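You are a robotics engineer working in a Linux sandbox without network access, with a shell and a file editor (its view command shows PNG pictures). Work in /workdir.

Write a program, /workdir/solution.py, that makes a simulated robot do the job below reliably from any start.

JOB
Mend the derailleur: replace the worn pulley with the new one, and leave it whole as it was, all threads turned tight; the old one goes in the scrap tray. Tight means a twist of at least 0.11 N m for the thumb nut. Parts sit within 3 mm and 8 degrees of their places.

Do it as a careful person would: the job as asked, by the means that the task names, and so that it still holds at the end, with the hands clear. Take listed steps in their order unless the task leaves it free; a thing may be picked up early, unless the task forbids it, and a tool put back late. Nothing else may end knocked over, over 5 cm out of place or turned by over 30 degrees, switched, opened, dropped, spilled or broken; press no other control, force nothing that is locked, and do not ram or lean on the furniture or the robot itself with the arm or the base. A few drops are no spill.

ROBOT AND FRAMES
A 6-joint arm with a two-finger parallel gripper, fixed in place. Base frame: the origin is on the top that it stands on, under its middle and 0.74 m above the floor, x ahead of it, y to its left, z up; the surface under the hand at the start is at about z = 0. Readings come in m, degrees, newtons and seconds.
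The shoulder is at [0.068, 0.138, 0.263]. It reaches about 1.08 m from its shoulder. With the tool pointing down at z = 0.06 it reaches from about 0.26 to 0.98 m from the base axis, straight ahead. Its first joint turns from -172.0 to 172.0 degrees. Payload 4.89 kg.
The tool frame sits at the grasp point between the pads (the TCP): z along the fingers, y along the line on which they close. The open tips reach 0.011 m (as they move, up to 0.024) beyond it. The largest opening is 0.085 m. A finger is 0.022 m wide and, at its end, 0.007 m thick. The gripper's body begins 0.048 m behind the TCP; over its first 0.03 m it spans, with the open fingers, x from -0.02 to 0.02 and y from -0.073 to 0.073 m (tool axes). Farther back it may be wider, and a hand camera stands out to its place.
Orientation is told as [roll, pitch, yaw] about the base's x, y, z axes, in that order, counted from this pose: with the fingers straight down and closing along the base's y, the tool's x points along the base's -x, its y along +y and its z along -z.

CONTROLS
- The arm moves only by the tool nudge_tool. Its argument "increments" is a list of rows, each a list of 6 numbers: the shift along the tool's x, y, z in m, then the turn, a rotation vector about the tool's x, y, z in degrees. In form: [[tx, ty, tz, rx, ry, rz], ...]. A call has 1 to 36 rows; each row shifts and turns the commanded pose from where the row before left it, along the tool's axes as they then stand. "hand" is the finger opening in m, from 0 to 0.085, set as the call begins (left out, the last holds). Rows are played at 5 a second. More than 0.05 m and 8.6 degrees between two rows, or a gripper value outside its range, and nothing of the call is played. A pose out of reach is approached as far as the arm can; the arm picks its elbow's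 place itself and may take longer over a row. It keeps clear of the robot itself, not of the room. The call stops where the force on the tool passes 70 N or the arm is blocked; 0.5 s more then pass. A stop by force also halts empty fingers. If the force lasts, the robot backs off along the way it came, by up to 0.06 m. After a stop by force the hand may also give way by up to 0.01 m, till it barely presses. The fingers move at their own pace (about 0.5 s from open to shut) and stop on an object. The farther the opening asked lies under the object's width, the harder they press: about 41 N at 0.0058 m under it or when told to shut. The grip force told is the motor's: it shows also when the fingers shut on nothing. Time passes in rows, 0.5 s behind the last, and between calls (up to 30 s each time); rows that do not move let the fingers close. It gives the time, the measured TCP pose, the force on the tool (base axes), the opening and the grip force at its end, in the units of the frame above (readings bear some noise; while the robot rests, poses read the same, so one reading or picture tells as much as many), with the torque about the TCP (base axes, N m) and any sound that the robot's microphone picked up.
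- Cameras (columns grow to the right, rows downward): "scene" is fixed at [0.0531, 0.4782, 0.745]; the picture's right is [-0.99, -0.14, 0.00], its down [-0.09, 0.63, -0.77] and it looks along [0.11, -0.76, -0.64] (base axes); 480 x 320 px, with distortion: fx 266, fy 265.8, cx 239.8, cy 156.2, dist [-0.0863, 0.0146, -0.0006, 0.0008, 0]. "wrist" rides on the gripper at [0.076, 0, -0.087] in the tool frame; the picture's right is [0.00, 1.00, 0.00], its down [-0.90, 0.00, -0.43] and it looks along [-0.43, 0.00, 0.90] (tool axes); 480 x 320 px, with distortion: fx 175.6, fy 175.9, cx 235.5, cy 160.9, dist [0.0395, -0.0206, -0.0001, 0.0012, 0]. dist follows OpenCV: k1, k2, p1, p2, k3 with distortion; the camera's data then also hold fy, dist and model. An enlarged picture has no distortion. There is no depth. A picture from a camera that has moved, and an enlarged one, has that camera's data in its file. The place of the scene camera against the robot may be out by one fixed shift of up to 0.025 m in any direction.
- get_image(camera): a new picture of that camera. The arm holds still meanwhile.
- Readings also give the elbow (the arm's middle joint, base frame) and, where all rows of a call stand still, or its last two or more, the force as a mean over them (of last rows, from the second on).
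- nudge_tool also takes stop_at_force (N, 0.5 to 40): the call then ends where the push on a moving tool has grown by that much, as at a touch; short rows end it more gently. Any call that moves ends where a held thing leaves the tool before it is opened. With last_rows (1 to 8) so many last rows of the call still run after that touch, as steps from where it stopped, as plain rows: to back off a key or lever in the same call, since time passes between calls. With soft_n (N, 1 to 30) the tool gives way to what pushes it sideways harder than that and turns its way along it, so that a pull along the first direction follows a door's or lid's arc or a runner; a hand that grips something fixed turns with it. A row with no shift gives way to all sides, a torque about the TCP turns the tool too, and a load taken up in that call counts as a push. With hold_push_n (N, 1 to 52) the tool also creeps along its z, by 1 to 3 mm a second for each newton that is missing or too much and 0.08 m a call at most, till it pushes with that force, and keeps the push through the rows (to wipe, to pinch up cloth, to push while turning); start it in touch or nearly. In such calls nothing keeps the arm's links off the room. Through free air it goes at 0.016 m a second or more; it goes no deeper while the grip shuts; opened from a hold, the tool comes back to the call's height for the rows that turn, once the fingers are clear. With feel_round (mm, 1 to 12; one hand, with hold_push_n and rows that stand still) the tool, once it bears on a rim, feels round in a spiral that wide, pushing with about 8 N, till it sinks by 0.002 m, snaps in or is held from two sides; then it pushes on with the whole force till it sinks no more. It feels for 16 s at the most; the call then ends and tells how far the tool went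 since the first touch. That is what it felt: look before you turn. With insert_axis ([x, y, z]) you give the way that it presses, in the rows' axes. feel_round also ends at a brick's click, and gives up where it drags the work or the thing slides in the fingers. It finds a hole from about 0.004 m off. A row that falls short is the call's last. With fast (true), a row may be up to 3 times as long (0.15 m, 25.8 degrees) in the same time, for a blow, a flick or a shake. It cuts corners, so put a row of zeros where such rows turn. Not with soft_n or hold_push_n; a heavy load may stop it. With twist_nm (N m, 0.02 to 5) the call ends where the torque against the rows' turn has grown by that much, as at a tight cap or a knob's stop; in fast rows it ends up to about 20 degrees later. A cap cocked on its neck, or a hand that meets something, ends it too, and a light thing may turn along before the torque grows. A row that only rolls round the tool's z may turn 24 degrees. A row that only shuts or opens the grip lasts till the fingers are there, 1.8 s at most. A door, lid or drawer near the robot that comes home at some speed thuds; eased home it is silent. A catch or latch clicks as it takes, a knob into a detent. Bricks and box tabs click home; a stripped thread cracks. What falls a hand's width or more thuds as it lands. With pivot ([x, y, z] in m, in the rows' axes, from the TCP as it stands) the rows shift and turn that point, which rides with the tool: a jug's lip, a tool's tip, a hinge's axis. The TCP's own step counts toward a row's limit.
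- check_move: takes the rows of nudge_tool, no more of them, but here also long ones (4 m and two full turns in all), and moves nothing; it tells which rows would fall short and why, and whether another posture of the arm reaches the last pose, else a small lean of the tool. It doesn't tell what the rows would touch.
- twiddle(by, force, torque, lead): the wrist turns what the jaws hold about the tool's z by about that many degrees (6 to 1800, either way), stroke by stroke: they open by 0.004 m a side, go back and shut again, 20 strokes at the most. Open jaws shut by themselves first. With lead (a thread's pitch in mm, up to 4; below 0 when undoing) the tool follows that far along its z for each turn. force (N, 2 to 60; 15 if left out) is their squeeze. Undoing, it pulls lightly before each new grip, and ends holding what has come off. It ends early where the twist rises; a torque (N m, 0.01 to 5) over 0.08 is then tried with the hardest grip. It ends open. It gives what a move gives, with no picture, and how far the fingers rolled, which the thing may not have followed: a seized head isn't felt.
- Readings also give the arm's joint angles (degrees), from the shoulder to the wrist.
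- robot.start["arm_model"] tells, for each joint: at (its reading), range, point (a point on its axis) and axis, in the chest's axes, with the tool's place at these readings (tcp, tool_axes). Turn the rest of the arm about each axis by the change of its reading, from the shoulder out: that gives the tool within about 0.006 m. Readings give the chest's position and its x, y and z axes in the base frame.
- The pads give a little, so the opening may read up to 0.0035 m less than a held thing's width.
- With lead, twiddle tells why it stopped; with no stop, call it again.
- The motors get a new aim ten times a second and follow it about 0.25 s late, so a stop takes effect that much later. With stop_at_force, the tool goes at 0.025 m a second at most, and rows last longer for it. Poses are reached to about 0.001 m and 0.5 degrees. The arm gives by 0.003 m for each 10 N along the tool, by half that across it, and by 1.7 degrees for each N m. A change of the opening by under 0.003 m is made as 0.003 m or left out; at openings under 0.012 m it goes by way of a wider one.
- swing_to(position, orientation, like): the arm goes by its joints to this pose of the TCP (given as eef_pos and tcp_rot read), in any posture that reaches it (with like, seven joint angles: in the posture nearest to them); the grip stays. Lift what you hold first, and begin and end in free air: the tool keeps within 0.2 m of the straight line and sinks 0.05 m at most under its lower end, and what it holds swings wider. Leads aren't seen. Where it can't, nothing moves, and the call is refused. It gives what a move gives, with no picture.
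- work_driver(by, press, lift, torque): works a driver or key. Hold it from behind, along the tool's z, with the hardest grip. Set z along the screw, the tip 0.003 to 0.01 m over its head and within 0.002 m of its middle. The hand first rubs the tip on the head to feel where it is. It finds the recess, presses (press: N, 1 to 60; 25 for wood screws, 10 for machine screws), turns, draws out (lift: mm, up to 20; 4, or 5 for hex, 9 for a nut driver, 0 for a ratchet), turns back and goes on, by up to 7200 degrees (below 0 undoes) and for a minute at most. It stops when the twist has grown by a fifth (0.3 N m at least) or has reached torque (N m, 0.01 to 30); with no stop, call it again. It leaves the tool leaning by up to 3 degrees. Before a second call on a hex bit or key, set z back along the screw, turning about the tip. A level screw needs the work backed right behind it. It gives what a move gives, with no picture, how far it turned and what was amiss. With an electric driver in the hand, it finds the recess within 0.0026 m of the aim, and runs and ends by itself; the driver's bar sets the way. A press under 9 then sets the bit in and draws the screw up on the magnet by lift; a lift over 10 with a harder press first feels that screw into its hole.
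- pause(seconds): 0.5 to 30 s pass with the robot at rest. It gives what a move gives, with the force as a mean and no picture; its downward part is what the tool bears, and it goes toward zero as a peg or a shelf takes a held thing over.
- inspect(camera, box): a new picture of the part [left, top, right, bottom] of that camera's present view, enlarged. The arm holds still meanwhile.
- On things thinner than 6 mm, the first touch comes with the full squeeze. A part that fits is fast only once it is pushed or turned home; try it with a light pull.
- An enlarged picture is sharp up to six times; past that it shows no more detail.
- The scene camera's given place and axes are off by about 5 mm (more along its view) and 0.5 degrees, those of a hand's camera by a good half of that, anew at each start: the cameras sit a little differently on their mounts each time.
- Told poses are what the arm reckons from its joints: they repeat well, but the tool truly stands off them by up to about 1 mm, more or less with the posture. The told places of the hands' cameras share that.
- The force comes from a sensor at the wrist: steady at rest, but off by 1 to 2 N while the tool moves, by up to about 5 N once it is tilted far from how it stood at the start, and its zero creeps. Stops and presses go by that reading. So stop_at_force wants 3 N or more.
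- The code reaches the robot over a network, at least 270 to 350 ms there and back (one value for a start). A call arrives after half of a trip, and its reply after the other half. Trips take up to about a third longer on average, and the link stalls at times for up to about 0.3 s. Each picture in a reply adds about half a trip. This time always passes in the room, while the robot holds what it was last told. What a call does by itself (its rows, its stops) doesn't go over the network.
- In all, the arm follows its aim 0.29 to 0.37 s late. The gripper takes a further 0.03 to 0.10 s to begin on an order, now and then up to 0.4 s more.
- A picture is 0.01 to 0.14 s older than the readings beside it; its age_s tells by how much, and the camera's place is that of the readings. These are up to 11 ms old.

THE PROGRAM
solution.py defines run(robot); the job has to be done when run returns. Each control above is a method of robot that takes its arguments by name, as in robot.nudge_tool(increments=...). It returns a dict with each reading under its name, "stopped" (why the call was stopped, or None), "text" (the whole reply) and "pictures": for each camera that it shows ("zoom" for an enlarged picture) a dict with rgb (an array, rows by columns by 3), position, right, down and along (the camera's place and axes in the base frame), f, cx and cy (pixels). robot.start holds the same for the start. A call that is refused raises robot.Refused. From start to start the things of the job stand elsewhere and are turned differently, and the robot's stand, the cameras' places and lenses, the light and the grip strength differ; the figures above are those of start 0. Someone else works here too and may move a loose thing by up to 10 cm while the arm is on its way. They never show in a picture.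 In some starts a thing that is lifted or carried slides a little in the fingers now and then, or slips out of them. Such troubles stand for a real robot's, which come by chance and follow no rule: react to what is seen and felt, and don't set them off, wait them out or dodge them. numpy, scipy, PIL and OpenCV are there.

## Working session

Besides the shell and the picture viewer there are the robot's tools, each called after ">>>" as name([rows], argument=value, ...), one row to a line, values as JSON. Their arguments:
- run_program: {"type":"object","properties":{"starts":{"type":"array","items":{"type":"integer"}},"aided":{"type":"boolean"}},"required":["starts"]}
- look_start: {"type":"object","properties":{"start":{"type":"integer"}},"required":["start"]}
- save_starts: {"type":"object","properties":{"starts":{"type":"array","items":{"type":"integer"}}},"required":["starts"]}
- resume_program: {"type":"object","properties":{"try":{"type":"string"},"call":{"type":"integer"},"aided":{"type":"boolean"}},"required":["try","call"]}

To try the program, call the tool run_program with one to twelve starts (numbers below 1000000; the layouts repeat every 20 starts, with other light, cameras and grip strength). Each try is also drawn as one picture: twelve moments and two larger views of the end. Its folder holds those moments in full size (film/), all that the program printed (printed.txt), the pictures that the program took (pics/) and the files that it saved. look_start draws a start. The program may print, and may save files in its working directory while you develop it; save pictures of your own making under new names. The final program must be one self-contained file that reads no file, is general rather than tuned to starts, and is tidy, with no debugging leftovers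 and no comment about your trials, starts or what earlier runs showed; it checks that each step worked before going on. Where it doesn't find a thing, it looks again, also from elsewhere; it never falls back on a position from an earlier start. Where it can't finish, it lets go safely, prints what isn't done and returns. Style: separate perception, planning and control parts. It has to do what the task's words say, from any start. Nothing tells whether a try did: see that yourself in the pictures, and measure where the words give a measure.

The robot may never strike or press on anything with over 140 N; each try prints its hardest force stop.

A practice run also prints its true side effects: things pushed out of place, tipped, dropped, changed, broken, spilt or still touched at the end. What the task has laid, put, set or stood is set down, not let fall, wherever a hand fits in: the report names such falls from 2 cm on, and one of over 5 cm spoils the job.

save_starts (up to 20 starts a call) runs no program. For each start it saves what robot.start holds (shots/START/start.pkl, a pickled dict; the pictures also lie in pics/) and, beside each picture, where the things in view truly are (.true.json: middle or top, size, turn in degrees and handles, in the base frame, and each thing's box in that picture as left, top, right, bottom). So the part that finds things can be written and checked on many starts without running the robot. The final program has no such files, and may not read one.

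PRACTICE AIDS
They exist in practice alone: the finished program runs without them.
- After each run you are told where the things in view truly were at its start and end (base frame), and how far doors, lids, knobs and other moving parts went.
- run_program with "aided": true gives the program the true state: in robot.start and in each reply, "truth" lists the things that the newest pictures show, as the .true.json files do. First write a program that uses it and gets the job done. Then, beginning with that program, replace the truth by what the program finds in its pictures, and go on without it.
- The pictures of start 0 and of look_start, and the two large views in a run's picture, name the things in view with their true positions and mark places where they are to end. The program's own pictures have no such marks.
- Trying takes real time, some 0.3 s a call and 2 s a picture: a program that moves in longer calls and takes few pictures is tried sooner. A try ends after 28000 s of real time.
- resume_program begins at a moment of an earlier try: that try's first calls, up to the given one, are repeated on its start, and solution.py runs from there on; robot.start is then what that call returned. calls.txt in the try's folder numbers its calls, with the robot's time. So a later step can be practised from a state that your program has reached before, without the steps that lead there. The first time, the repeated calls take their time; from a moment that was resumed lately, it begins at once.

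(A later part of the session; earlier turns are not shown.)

View /workdir/pics/all_scene.png

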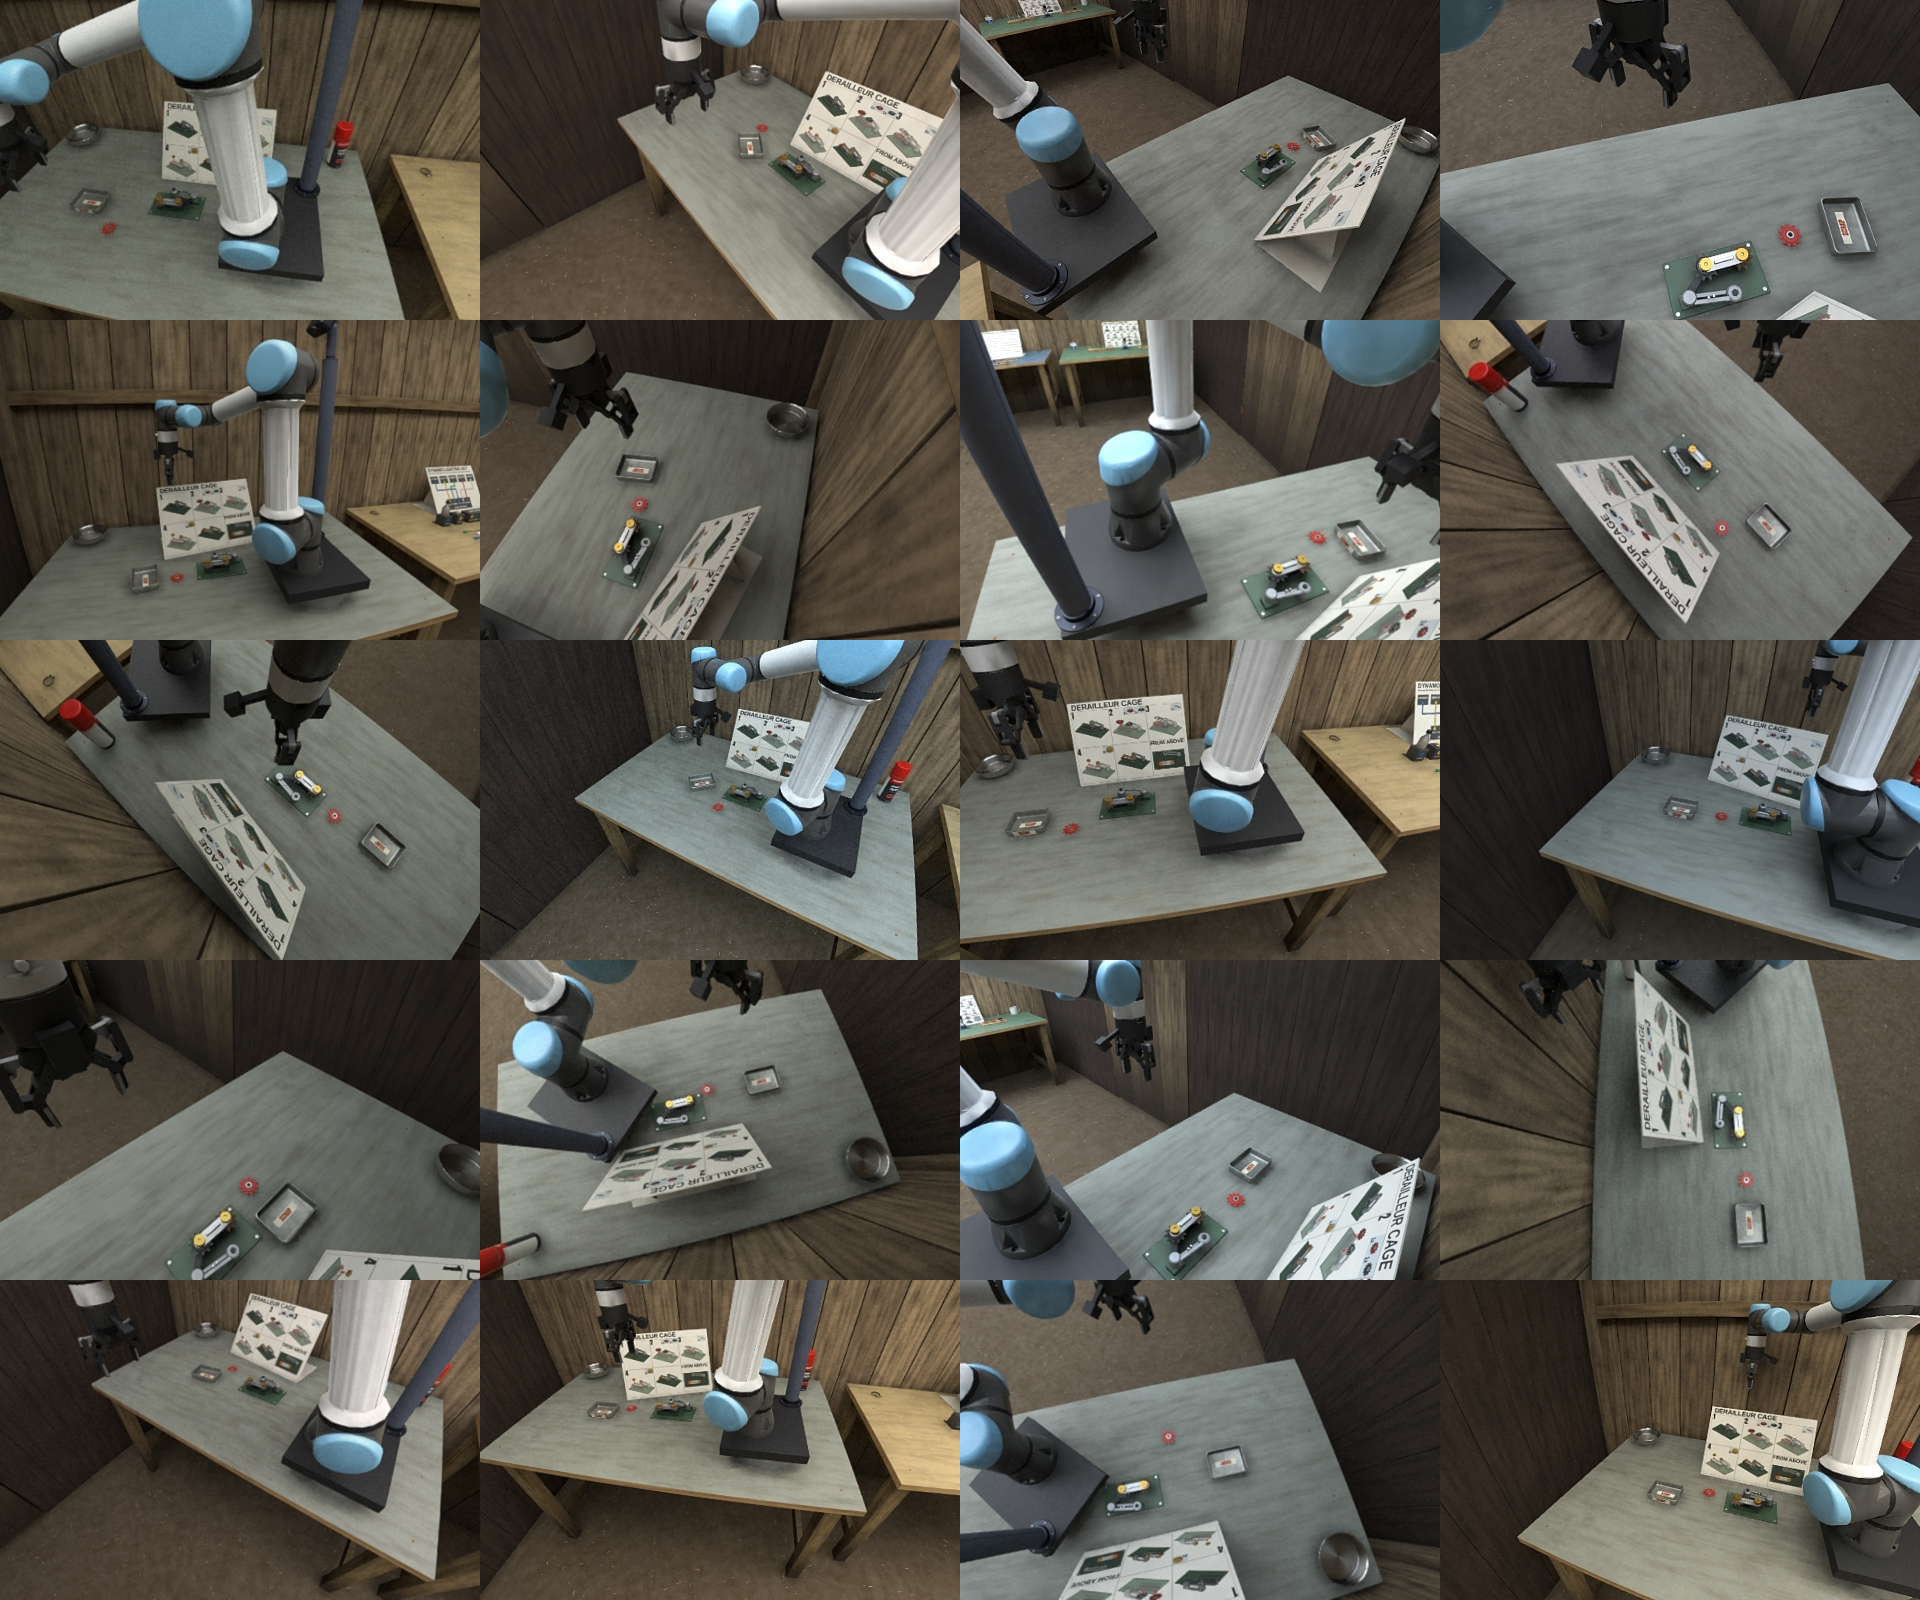

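View /workdir/pics/all_wrist.png

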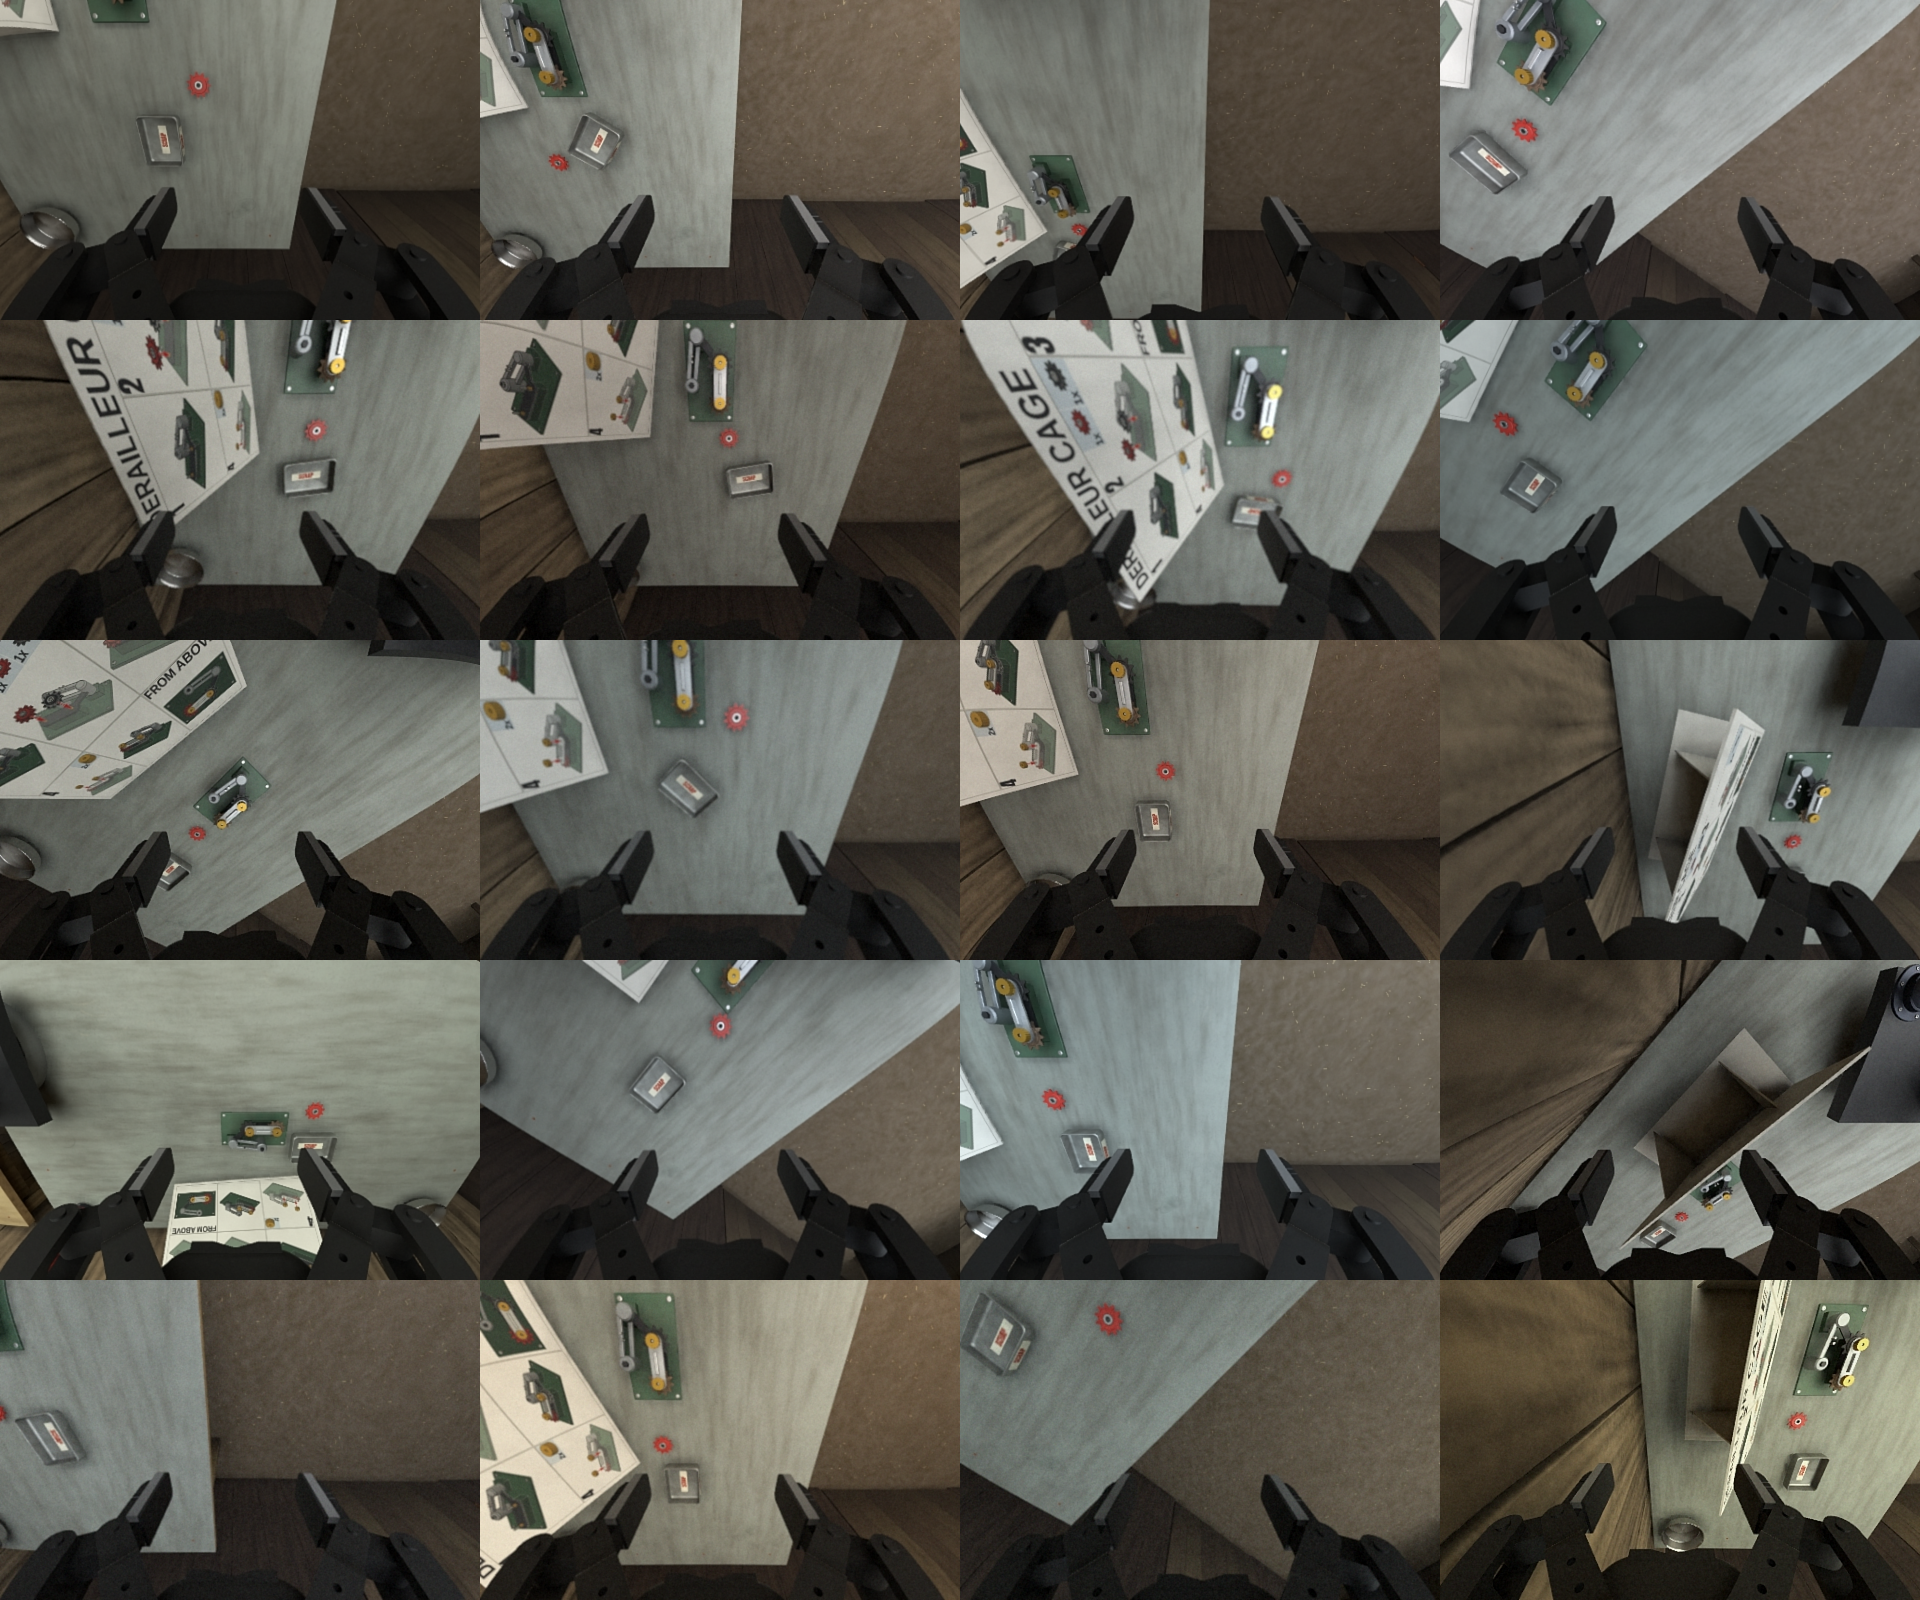

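```bash
mkdir -p /workdir/dev; cd /workdir; cat > dev/base.py <<'EOF'
import numpy as np, cv2, pickle
from scipy.spatial.transform import Rotation as Rot
R0=np.diag([-1.,1.,-1.])
def rot_of(rpy): return Rot.from_euler('xyz',rpy,degrees=True).as_matrix()@R0
class Arm:
    def __init__(s,robot):
        s.r=robot; s.last=robot.start
        s.p=np.array(robot.start['eef_pos'],float); s.R=rot_of(robot.start['tcp_rot'])
    def sync(s):
        s.p=np.array(s.last['eef_pos'],float); s.R=rot_of(s.last['tcp_rot'])
    def rows(s,p,R,step=0.045,ang=8.0,n=None):
        p=np.array(p,float)
        rv=Rot.from_matrix(s.R.T@R).as_rotvec()
        n=n or max(1,int(np.ceil(max(np.linalg.norm(p-s.p)/step,np.degrees(np.linalg.norm(rv))/ang))))
        out=[];Rc=s.R.copy();dR=Rot.from_rotvec(rv/n).as_matrix()
        for i in range(n):
            out.append(list(Rc.T@(p-s.p)/n)+list(np.degrees(rv/n)));Rc=Rc@dR
        return [[float(x) for x in r] for r in out]
    def go(s,p,R=None,step=0.045,ang=8.0,still=0,**kw):
        R=s.R if R is None else R
        rows=s.rows(p,R,step,ang)+[[0.]*6]*still
        for i in range(0,len(rows),36):
            s.last=s.r.nudge_tool(increments=rows[i:i+36],**kw)
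            if s.last['stopped']: break
        s.p=np.array(p,float);s.R=R
        if s.last['stopped']: s.sync()
        return s.last
    def show(s,tag=''):
        l=s.last
        print(tag,'t',l['time_s'],'cmd',np.round(s.p,4),'pos',l['eef_pos'],l['tcp_rot'],'F',l['wrist_force'],'T',l['wrist_torque'],'w',l['width'],l['gripper_force'],'stop',l['stopped'])
def proj(pic,P):
    d=np.asarray(P)-pic['position']
    x=d@pic['right']/(d@pic['along']);y=d@pic['down']/(d@pic['along'])
    k=pic.get('dist')
    if k is not None:
        r2=x*x+y*y;g=1+k[0]*r2+k[1]*r2*r2+k[4]*r2**3
        x,y=x*g+2*k[2]*x*y+k[3]*(r2+2*x*x),y*g+k[2]*(r2+2*y*y)+2*k[3]*x*y
    return np.array([pic['f']*x+pic['cx'],pic.get('fy',pic['f'])*y+pic['cy']]).T
def zoom(robot,pic,P,z,cam='wrist'):
    u,v=proj(pic,P);w,h=240/z,160/z
    u=np.clip(u,w,480-w);v=np.clip(v,h,320-h)
    return robot.inspect(camera=cam,box=[int(u-w),int(v-h),int(u+w),int(v+h)])
def thing(rep,name):
    t=rep['truth']
    t=t['things'] if isinstance(t,dict) else t
    return [x for x in t if x['name']==name]
EOF
cat dev/base.py > solution.py; cat >> solution.py <<'EOF'
def run(robot):
    a=Arm(robot)
    print(robot.start.get('truth'))
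    c=np.array([0.37,-0.09,0.05])
    # leaflet
    R=rot_of([0,0,-90])
    a.go([0.37,-0.10,0.33],R);a.show()
    print(a.last['text']); print(a.last.keys(), a.last['pictures'].keys())
    R=rot_of([0,-25,-90])
    a.go([0.36,-0.13,0.22],R);a.show()
    pic=robot.get_image(camera='wrist');print(pic['text']);pic=pic['pictures']['wrist']
    for box in ([60,0,420,240],[100,20,280,140],[200,20,380,140],[100,100,280,220],[200,100,380,220]):
        r=robot.inspect(camera='wrist',box=box)
        z=r['pictures']['zoom'];print(r['text'],{k:(v if k!='rgb' else v.shape) for k,v in z.items()})
    R=rot_of([0,0,-90])
    a.go([0.37,-0.09,0.10],R);a.show()
    pic=robot.get_image(camera='wrist')['pictures']['wrist']
    zoom(robot,pic,c,2)
    zoom(robot,pic,c+[0.034,0,0],5)
    zoom(robot,pic,c-[0.034,0,0],5)
    R=rot_of([0,25,-90])
    a.go([0.37,-0.115,0.10],R);a.show()
    pic=robot.get_image(camera='wrist')['pictures']['wrist']
    zoom(robot,pic,c,2)
    zoom(robot,pic,c+[0.034,0,0],5)
    R=rot_of([0,-35,-90])
    a.go([0.37,-0.06,0.09],R);a.show()
    pic=robot.get_image(camera='wrist')['pictures']['wrist']
    zoom(robot,pic,c,2)
    zoom(robot,pic,c+[0.034,0,0],5)
    R=rot_of([0,0,-90])
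    a.go([0.37,-0.06,0.15],R);a.show()
    a.go([0.428,0.002,0.08],R);a.show()
    pic=robot.get_image(camera='wrist')['pictures']['wrist']
    zoom(robot,pic,[0.428,0.002,0.005],4)
EOF
```

```text
(no output)
```

>>> run_program(starts=[9], aided=true)

```text
start 9: the program ran to its end; ended at 25 s after 25 calls; force stops 0; side effects: none; picture: runs/002_start9/film.png
truly, at the start (base frame, m): upper pulley middle [0.336, -0.09, 0.038], turned 180.0 degrees; new pulley middle [0.428, 0.002, 0.005], turned 154.0 degrees; cage plate middle [0.37, -0.09, 0.049], turned 180.0 degrees; thumb nut middle [0.404, -0.09, 0.052], turned 180.0 degrees; thumb nut middle [0.336, -0.09, 0.052], turned 180.0 degrees; worn pulley middle [0.404, -0.09, 0.038], turned 180.0 degrees; scrap tray top [0.575, -0.099, 0.004], turned 44.0 degrees; scrap tray middle [0.575, -0.099, 0.014], turned 44.0 degrees; leaflet middle [0.337, -0.39, 0.133], turned -176.0 degrees
truly, at the end (base frame, m): upper pulley middle [0.336, -0.09, 0.038], turned 180.0 degrees; new pulley middle [0.428, 0.002, 0.005], turned 154.0 degrees; cage plate middle [0.37, -0.09, 0.049], turned 180.0 degrees; thumb nut middle [0.404, -0.09, 0.052], turned 180.0 degrees; thumb nut middle [0.336, -0.09, 0.052], turned 180.0 degrees; worn pulley middle [0.404, -0.09, 0.038], turned 180.0 degrees; scrap tray top [0.575, -0.099, 0.004], turned 44.0 degrees; scrap tray middle [0.575, -0.099, 0.014], turned 44.0 degrees; leaflet middle [0.337, -0.39, 0.133], turned -176.0 degrees
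 'chest axes', 'truth', 'pictures']) dict_keys([])
 t 5.1 cmd [ 0.36 -0.13  0.22] pos [0.3597, -0.1303, 0.2202] [-0.1, -24.9, -90.0] F [-0.3, 0.3, 1.3] T [0.02, -0.03, 0.03] w 0.0853 0.0 stop None
taken
1.33 times; it has an f, cx and cy of its own {'position': array([ 0.3602, -0.0248,  0.2661]), 'right': array([ 1.e+00, -2.e-04, -2.e-04]), 'down': array([ 0.    , -0.6342,  0.7732]), 'along': array([-3.000e-04, -7.732e-01, -6.342e-01]), 'f': 234.4, 'cx': 234.6, 'cy': 214.7, 'age_s': 0.086, 'rgb': (320, 480, 3)}
2.70 times; it has an f, cx and cy of its own {'position': array([ 0.3602, -0.0248,  0.2661]), 'right': array([ 1.e+00, -3.e-04, -2.e-04]), 'down': array([ 0.    , -0.6342,  0.7731]), 'along': array([-3.000e-04, -7.731e-01, -6.342e-01]), 'f': 473.4, 'cx': 360.5, 'cy': 374.2, 'age_s': 0.098, 'rgb': (320, 480, 3)}
2.71 times; it has an f, cx and cy of its own {'position': array([ 0.3602, -0.0248,  0.2661]), 'right': array([ 1.e+00, -3.e-04, -1.e-04]), 'down': array([ 0.    , -0.6342,  0.7731]), 'along': array([-3.000e-04, -7.731e-01, -6.342e-01]), 'f': 475.9, 'cx': 96.0, 'cy': 375.1, 'age_s': 0.111, 'rgb': (320, 480, 3)}
2.69 times; it has an f, cx and cy of its own {'position': array([ 0.3602, -0.0248,  0.2661]), 'right': array([ 1.e+00, -2.e-04, -2.e-04]), 'down': array([ 0.    , -0.6343,  0.7731]), 'along': array([-3.000e-04, -7.731e-01, -6.343e-01]), 'f': 471.8, 'cx': 359.9, 'cy': 162.2, 'age_s': 0.104, 'rgb': (320, 480, 3)}
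2.68 times; it has an f, cx and cy of its own {'position': array([ 0.3602, -0.0248,  0.2661]), 'right': array([ 1.e+00, -2.e-04, -2.e-04]), 'down': array([ 0.    , -0.6342,  0.7731]), 'along': array([-3.000e-04, -7.731e-01, -6.342e-01]), 'f': 471.1, 'cx': 97.3, 'cy': 162.2, 'age_s': 0.096, 'rgb': (320, 480, 3)}
 t 10.2 cmd [ 0.37 -0.09  0.1 ] pos [0.37, -0.0903, 0.1002] [0.2, -0.2, -90.1] F [-0.6, -0.4, 0.1] T [0.08, -0.08, 0.01] w 0.0853 0.0 stop None
 t 14.1 cmd [ 0.37  -0.115  0.1  ] pos [0.3695, -0.1163, 0.1003] [0.0, 24.7, -90.0] F [-0.1, 0.0, -1.2] T [0.1, 0.0, -0.02] w 0.0853 0.1 stop None
 t 18.2 cmd [ 0.37 -0.06  0.09] pos [0.3699, -0.0608, 0.0904] [0.0, -35.1, -90.2] F [0.3, -0.3, 1.3] T [0.11, 0.01, -0.02] w 0.0853 0.1 stop None
 t 21.7 cmd [ 0.37 -0.06  0.15] pos [0.3701, -0.0606, 0.1499] [-0.1, -0.1, -89.9] F [-0.1, -0.3, -0.5] T [0.04, -0.02, -0.03] w 0.0853 0.1 stop None
 t 23.6 cmd [0.428 0.002 0.08 ] pos [0.4276, 0.002, 0.0797] [-0.2, -0.1, -90.0] F [-0.7, 0.2, 0.7] T [0.01, -0.12, 0.0] w 0.0853 0.1 stop None
```

```bash
cd /workdir; ls -R runs/002_start9; head -c 3500 runs/002_start9/printed.txt; cat runs/002_start9/calls.txt | cut -c1-200
cat > dev/mont.py <<'EOF'
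import sys
from PIL import Image, ImageDraw
out=sys.argv[1];cols=int(sys.argv[2]);sc=float(sys.argv[3]);fs=sys.argv[4:]
W,H=int(480*sc),int(320*sc)
M=Image.new('RGB',(W*cols,H*((len(fs)+cols-1)//cols)))
for i,f in enumerate(fs):
    im=Image.open(f).convert('RGB').resize((W,H),Image.LANCZOS)
    ImageDraw.Draw(im).text((3,3),'/'.join(f.split('/')[-3::2]),fill=(255,255,0))
    M.paste(im,(W*(i%cols),H*(i//cols)))
M.save(out)
EOF
```

```text
runs/002_start9:
calls.txt
film
film.png
pics
printed.txt
solution.py

runs/002_start9/film:
00_0s.png
01_0s.png
02_5s.png
03_5s.png
04_10s.png
05_10s.png
06_15s.png
07_15s.png
08_22s.png
09_22s.png
10_25s.png
11_25s.png

runs/002_start9/pics:
000_scene.json
000_scene.png
000_wrist.json
000_wrist.png
004_wrist.json
004_wrist.png
005_zoom.json
005_zoom.png
006_zoom.json
006_zoom.png
007_zoom.json
007_zoom.png
008_zoom.json
008_zoom.png
009_zoom.json
009_zoom.png
012_wrist.json
012_wrist.png
013_zoom.json
013_zoom.png
014_zoom.json
014_zoom.png
015_zoom.json
015_zoom.png
017_wrist.json
017_wrist.png
018_zoom.json
018_zoom.png
019_zoom.json
019_zoom.png
022_wrist.json
022_wrist.png
023_zoom.json
023_zoom.png
024_zoom.json
024_zoom.png
028_wrist.json
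028_wrist.png
029_zoom.json
029_zoom.png
[{'name': 'upper pulley', 'centre': [0.336, -0.09, 0.038], 'size': [0.049, 0.048, 0.01], 'yaw': 180.0, 'tilt': 0, 'foot_top_z': [0.033, 0.043]}, {'name': 'new pulley', 'centre': [0.428, 0.002, 0.005], 'size': [0.049, 0.048, 0.01], 'yaw': 154.0, 'tilt': 0, 'foot_top_z': [0.0, 0.01]}, {'name': 'cage plate', 'centre': [0.37, -0.09, 0.049], 'size': [0.092, 0.024, 0.012], 'yaw': 180.0, 'tilt': 0, 'foot_top_z': [0.043, 0.055]}, {'name': 'thumb nut', 'centre': [0.404, -0.09, 0.052], 'size': [0.022, 0.022, 0.012], 'yaw': 180.0, 'tilt': 0, 'foot_top_z': [0.046, 0.058]}, {'name': 'thumb nut', 'centre': [0.336, -0.09, 0.052], 'size': [0.022, 0.022, 0.012], 'yaw': 180.0, 'tilt': 0, 'foot_top_z': [0.046, 0.058]}, {'name': 'worn pulley', 'centre': [0.404, -0.09, 0.038], 'size': [0.049, 0.048, 0.01], 'yaw': 180.0, 'tilt': 0, 'foot_top_z': [0.033, 0.043]}, {'name': 'scrap tray', 'top': [0.575, -0.099, 0.004], 'size': [0.11, 0.08], 'yaw': 44.0}, {'name': 'scrap tray', 'centre': [0.575, -0.099, 0.014], 'size': [0.12, 0.09, 0.028], 'yaw': 44.0, 'tilt': 0, 'foot_top_z': [0.0, 0.028]}, {'name': 'leaflet', 'centre': [0.337, -0.39, 0.133], 'size': [0.42, 0.193, 0.265], 'yaw': -176.0, 'tilt': 0, 'foot_top_z': [0.0, 0.265]}]
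 t 3.2 cmd [ 0.37 -0.1   0.33] pos [0.3698, -0.0996, 0.3301] [-0.1, -0.2, -90.0] F [0.2, 0.4, -0.2] T [-0.05, 0.03, -0.01] w 0.0853 0.0 stop None
time_s: 3.2
eef_pos: [0.3698, -0.0996, 0.3301]
tcp_rot: [-0.1, -0.2, -90.0]
wrist_force: [0.2, 0.4, -0.2]
wrist_torque: [-0.05, 0.03, -0.01]
width: 0.0853
gripper_force: 0.0
joint angles: [-42.0, -26.3, 0.0, 126.9, 100.6, 90.2, 48.0]
elbow: [-0.075, 0.1311, 0.644]
joints allow a turn about the tool's z of: [120.0, -220.0]
chest position: [0.0, 0.0001, 0.2631]
chest axes: [[1.0, 0.0, 0.0], [0.0, 1.0, 0.0], [0.0, 0.0, 1.0]]
dict_keys(['stopped', 'text', 'time_s', 'eef_pos', 'tcp_rot', 'wrist_force', 'wrist_torque', 'width', 'gripper_force', 'joint angles', 'elbow', "joints allow a turn about the tool's z of", 'chest position', 'chest axes', 'truth', 'pictures']) dict_keys([])
 t 5.1 cmd [ 0.36 -0.13  0.22] pos [0.3597, -0.1303, 0.2202] [-0.1, -24.9, -90.0] F [-0.3, 0.3, 1.3] T [0.02, -0.03, 0.03] w 0.0853 0.0 stop None
taken
1.33 times; it has an f, cx and cy of its own {'position': array([ 0.3602, -0.0248,  0.2661]), 'right': array([ 1.e+00, -2.e-04, -2.e-04]), 'down': array([ 0.    , -0.6342,  0.7732]), 'along': array([-3.000e-04, -7.732e-01, -6.342e-01]), 'f': 234.4, 'cx': 234.6, 'cy': 214.7, 'age_s': 0.086, 'rgb': (320, 480, 3)}
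2.70 times; it has an f, cx and cy of its own {'position': array([ 0.3602, -0.0248,  0.2661]), 'right': array([ 1.e+00, -3.e-04, -2.e-04]), 'down': array([ 0.    , -0.6342,  0.7731]), 'along': array([-3.000e-04, -7.731e-01, -6.342e-01]), 'f': 473.4, 'cx': 360.5, 'cy': 374.2, 'age_s': 0.098, 'rgb': (320, 480, 3)}
2.71 times; it has an f, cx and cy of its own {'position': array([ 0.3602, -0.0248,  0.2661]), 'right': array([ 1.e+00, -3.e-04, -1.e-04]), 'down': array([ 0.    , -0.6342,  0.7731]), 'along': array([-3.000e-04, -7.731e-01, -6.342e-01]), 'f': 475.9, 'cx': 96.0, 'cy': 375.1, 'age_s': 0.111, 'rgb': (320, 480, 3)}
2.69 times; it has an f, cx and cy of its own {'position': array([ 0.3602, -0.0248,  0.2661]), 'right': array([ 1.e+00, -2.e-04, -2.e-04]), 'down': array([ 0.    , -0.6343,  0.7731]), 'along': array([-3.000e-04, -7.731e-01, -6.343e-01]), 'f': 471.8, 'cx': 359.9, 'cy': 162.2, 'age_s': 0.104, 'rgb': (320, 480, 3)}
2.68 times; it has an f, cx and cy of its ow1 3.2 s nudge_tool
2 5.1 s nudge_tool
3 5.5 s get_image
4 6.0 s inspect
5 6.6 s inspect
6 7.2 s inspect
7 7.7 s inspect
8 8.2 s inspect
9 10.2 s nudge_tool
10 10.5 s get_image
11 11.1 s inspect
12 11.6 s inspect
13 12.1 s inspect
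14 14.1 s nudge_tool
15 14.5 s get_image
16 15.0 s inspect
17 15.4 s inspect
18 18.2 s nudge_tool
19 18.6 s get_image
20 19.1 s inspect
21 19.6 s inspect
22 21.7 s nudge_tool
23 23.6 s nudge_tool
24 23.9 s get_image
25 24.5 s inspect
```

```bash
cd /workdir; P=runs/002_start9/pics; python3 dev/mont.py pics/m1.png 3 1.3 $P/004_wrist.png $P/00[5-9]_zoom.png; python3 dev/mont.py pics/m2.png 3 1.3 $P/01[2-9]*.png $P/02*.png
```

```text
(no output)
```

View /workdir/pics/m1.png

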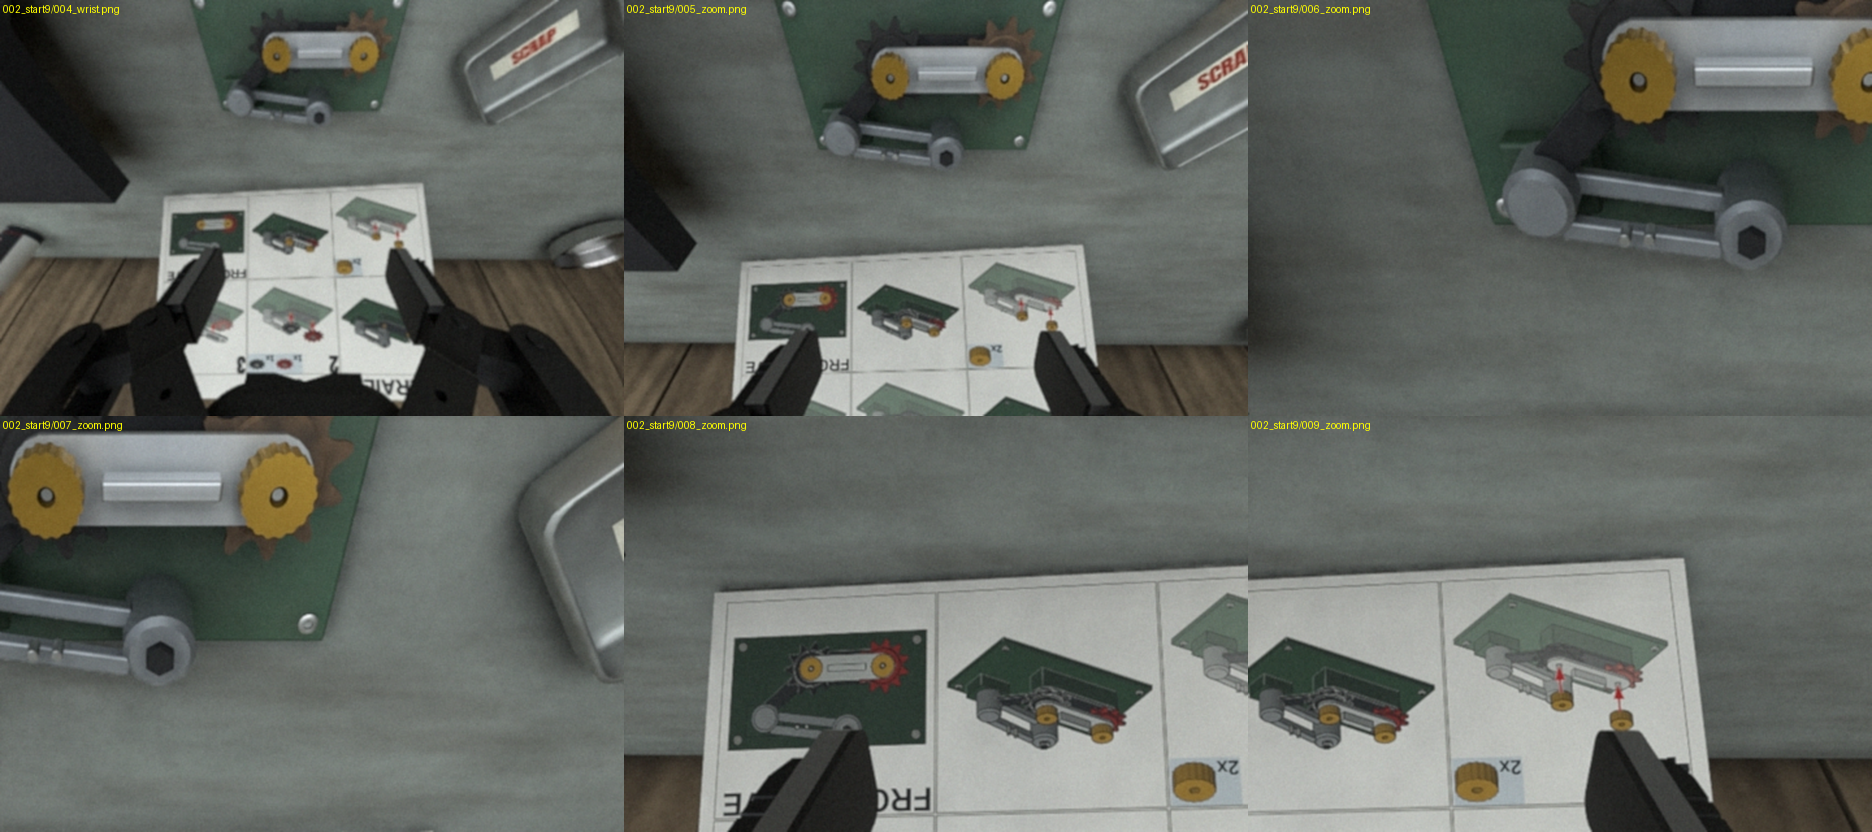

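View /workdir/pics/m2.png

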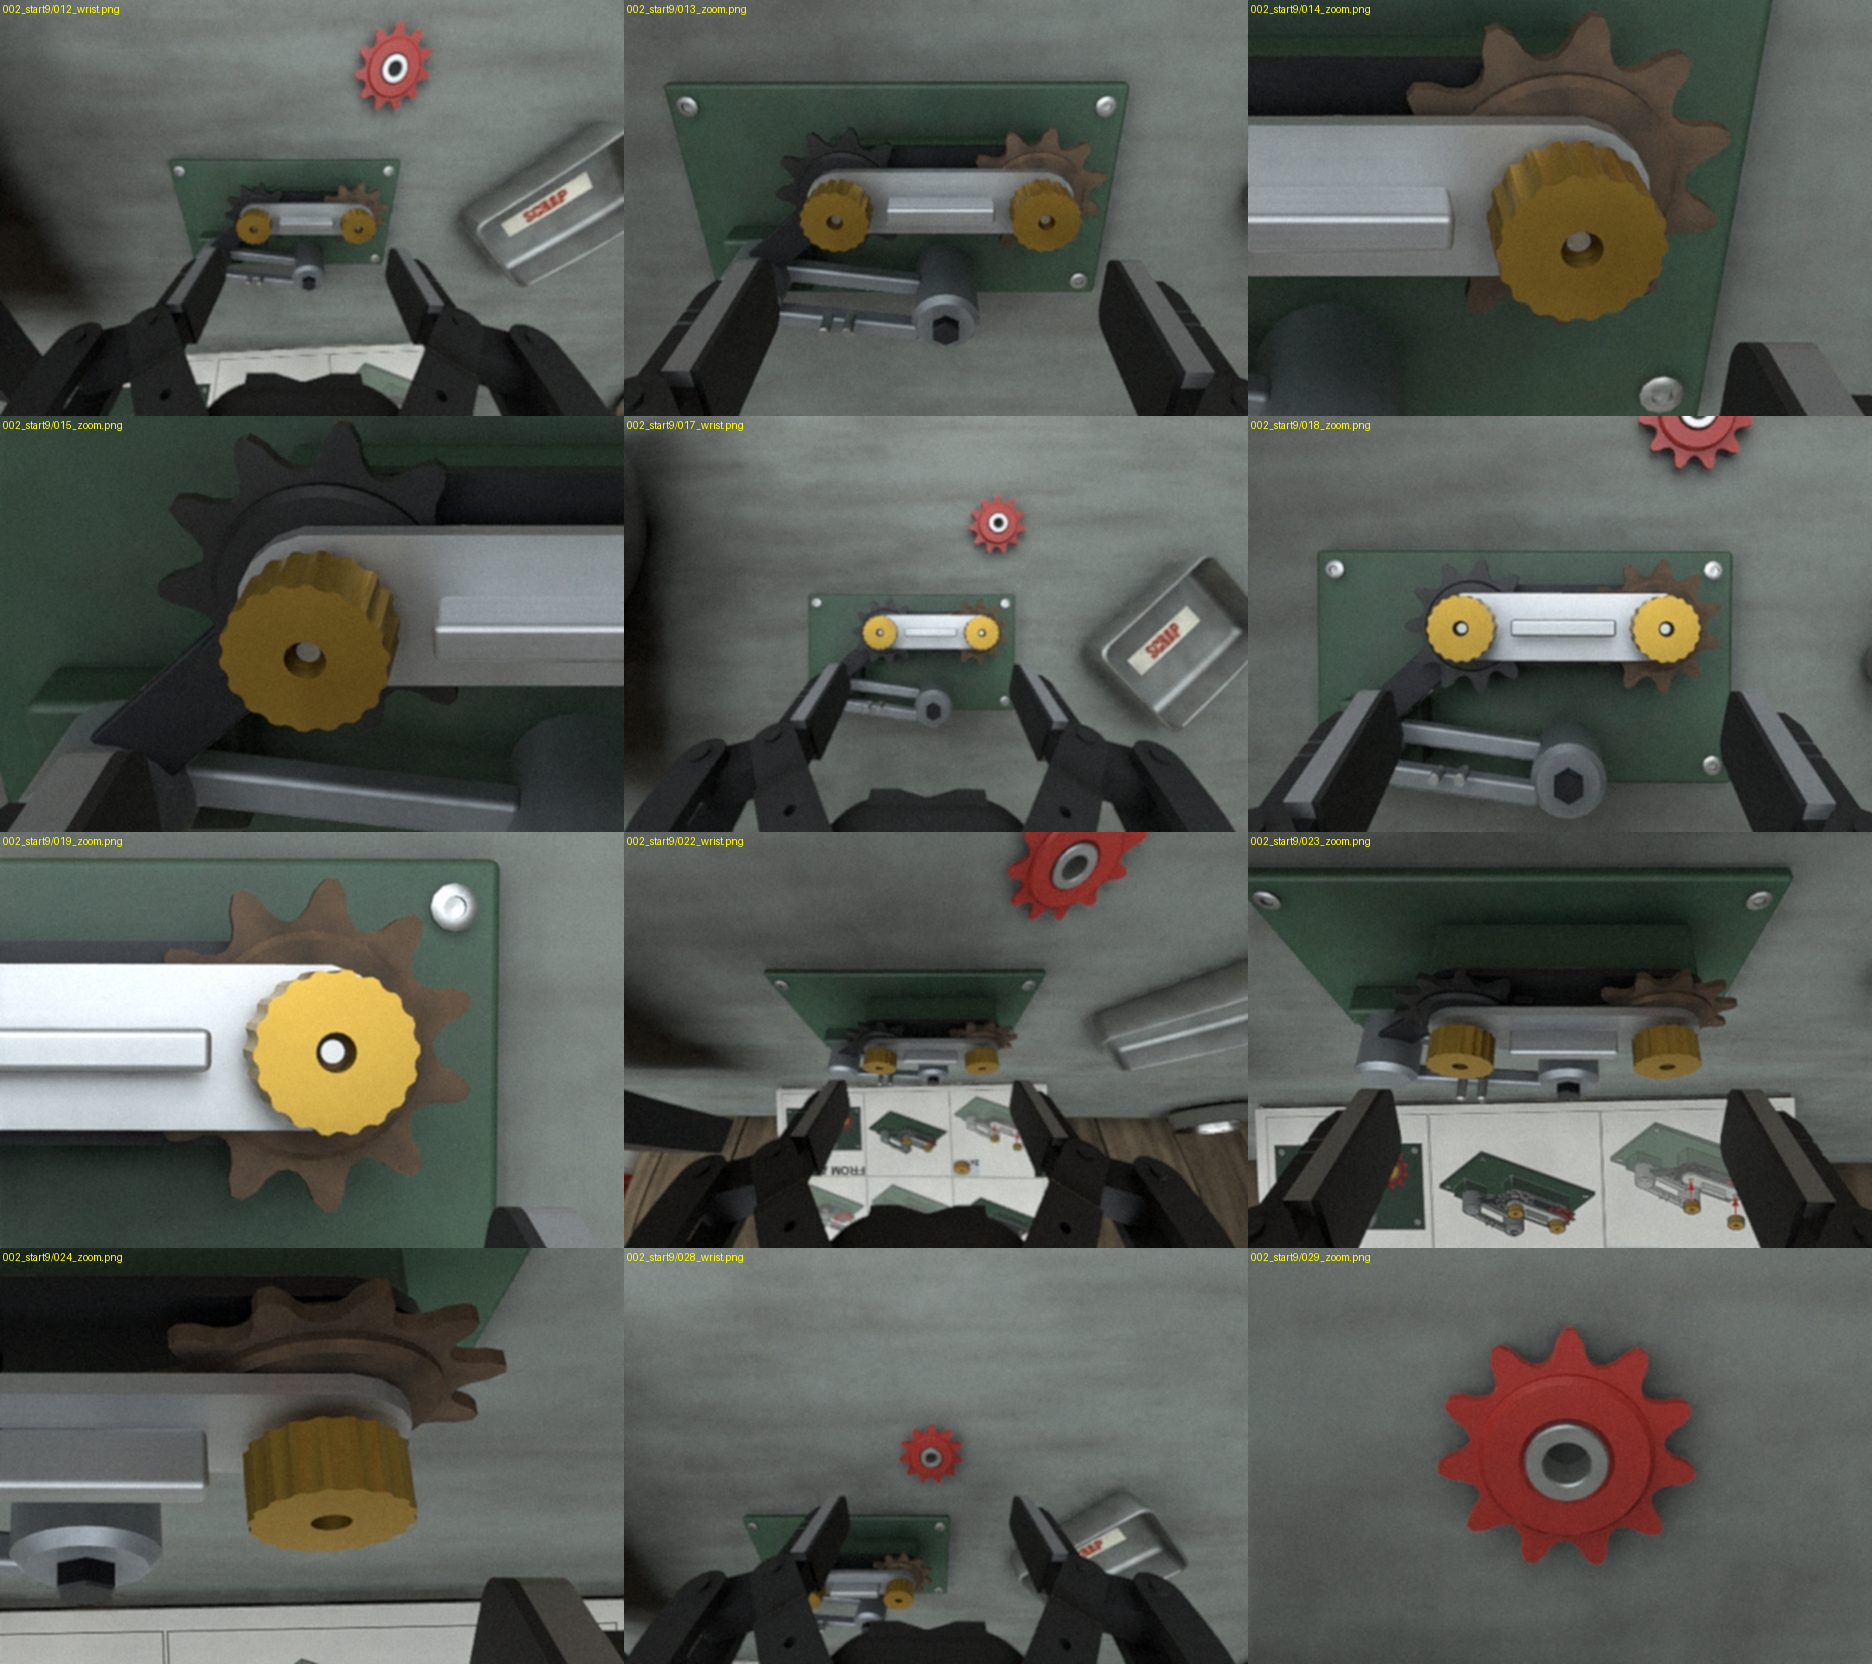

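```bash
cd /workdir; cat > dev/tri.py <<'EOF'
import json,sys,numpy as np
def load(f):
    d=json.load(open(f))
    return {k:(np.array(v) if isinstance(v,list) else v) for k,v in d.items()}
def ray(p,u,v):
    d=p['along']+p['right']*(u-p['cx'])/p['f']+p['down']*(v-p['cy'])/p.get('fy',p['f'])
    return p['position'],d/np.linalg.norm(d)
def tri(obs):
    A=np.zeros((3,3));b=np.zeros(3)
    for o,d in obs:
        M=np.eye(3)-np.outer(d,d);A+=M;b+=M@o
    return np.linalg.solve(A,b)
def onz(p,u,v,z):
    o,d=ray(p,u,v);return o+d*(z-o[2])/d[2]
EOF
python3 - <<'EOF'
import sys;sys.path.insert(0,'dev')
from tri import *
P='runs/002_start9/pics/'
a=load(P+'013_zoom.json');b=load(P+'018_zoom.json');c=load(P+'023_zoom.json')
def A(u,v):return ray(a,(u-624)/1.3,v/1.3)
def B(u,v):return ray(b,(u-1248)/1.3,(v-416)/1.3)
def C(u,v):return ray(c,(u-1248)/1.3,(v-832)/1.3)
np.set_printoptions(precision=4,suppress=True)
print('nut',tri([A(1046,222),B(1667,629),C(1668,1067)]),tri([A(836,222),B(1461,629),C(1460,1066)]))
print('hex',tri([A(945,332),B(1569,786),C(1568,1093)]))
print('rib',tri([A(993,213),B(1615,628),C(1617,1051)]),tri([A(887,213),B(1511,628),C(1510,1051)]))
print('screw',tri([A(1105,106),B(1713,569),C(1758,900)]),tri([A(686,106),B(1334,569),C(1266,900)]),tri([A(1078,281),B(1711,765)]))
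print('corner',tri([A(1129,84),B(1732,551),C(1792,870)]),tri([A(665,84),B(1318,551)]),tri([A(1094,291),B(1730,782)]))
print('limit screws',tri([A(826,330),B(1438,779),C(1462,1099)]))
EOF
cat dev/base.py > solution.py; cat >> solution.py <<'EOF'
def run(robot):
    a=Arm(robot)
    R=rot_of([0,-30,-90])
    a.go([0.34,-0.12,0.33],rot_of([0,0,-90]));a.show()
    a.go([0.34,-0.10,0.30],rot_of([0,-35,-90]));a.show()
    pic=robot.get_image(camera='wrist')['pictures']['wrist']
    for P in ([0.47,-0.39,0.17],[0.34,-0.39,0.17],[0.21,-0.39,0.17]):
        zoom(robot,pic,P,4.5)
    R=rot_of([0,0,0])
    a.go([0.404,-0.09,0.2],R,hand=0.034);a.show()
    a.go([0.404,-0.09,0.095],R);a.show()
    pic=robot.get_image(camera='wrist')['pictures']['wrist']
    zoom(robot,pic,[0.404,-0.09,0.055],3)
    a.go([0.404,-0.09,0.074],R,stop_at_force=8);a.show()
    pic=robot.get_image(camera='wrist')['pictures']['wrist']
    zoom(robot,pic,[0.404,-0.09,0.055],3)
    a.go(a.p,R,hand=0.018,still=2);a.show()
    zoom(robot,pic,[0.404,-0.09,0.055],3)
    for i in range(3):
        a.last=robot.twiddle(by=-90,lead=-1.0,torque=0.4);print(a.last['text']);print(thing(a.last,'thumb nut'))
        r=zoom(robot,pic,[0.404,-0.09,0.055],3);print(thing(r,'thumb nut'))
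EOF
```

```text
nut [ 0.4049 -0.0907  0.0586] [ 0.3366 -0.0907  0.0581]
hex [ 0.3726 -0.1474  0.0478]
rib [ 0.3884 -0.0906  0.0528] [ 0.3526 -0.0906  0.0527]
screw [ 0.4368 -0.0669  0.0077] [ 0.2692 -0.0669  0.0072] [ 0.4366 -0.1537  0.008 ]
corner [ 0.4467 -0.0588  0.0025] [ 0.261  -0.0587  0.0042] [ 0.4466 -0.1626  0.0044]
limit screws [ 0.3265 -0.1431  0.0517]
```

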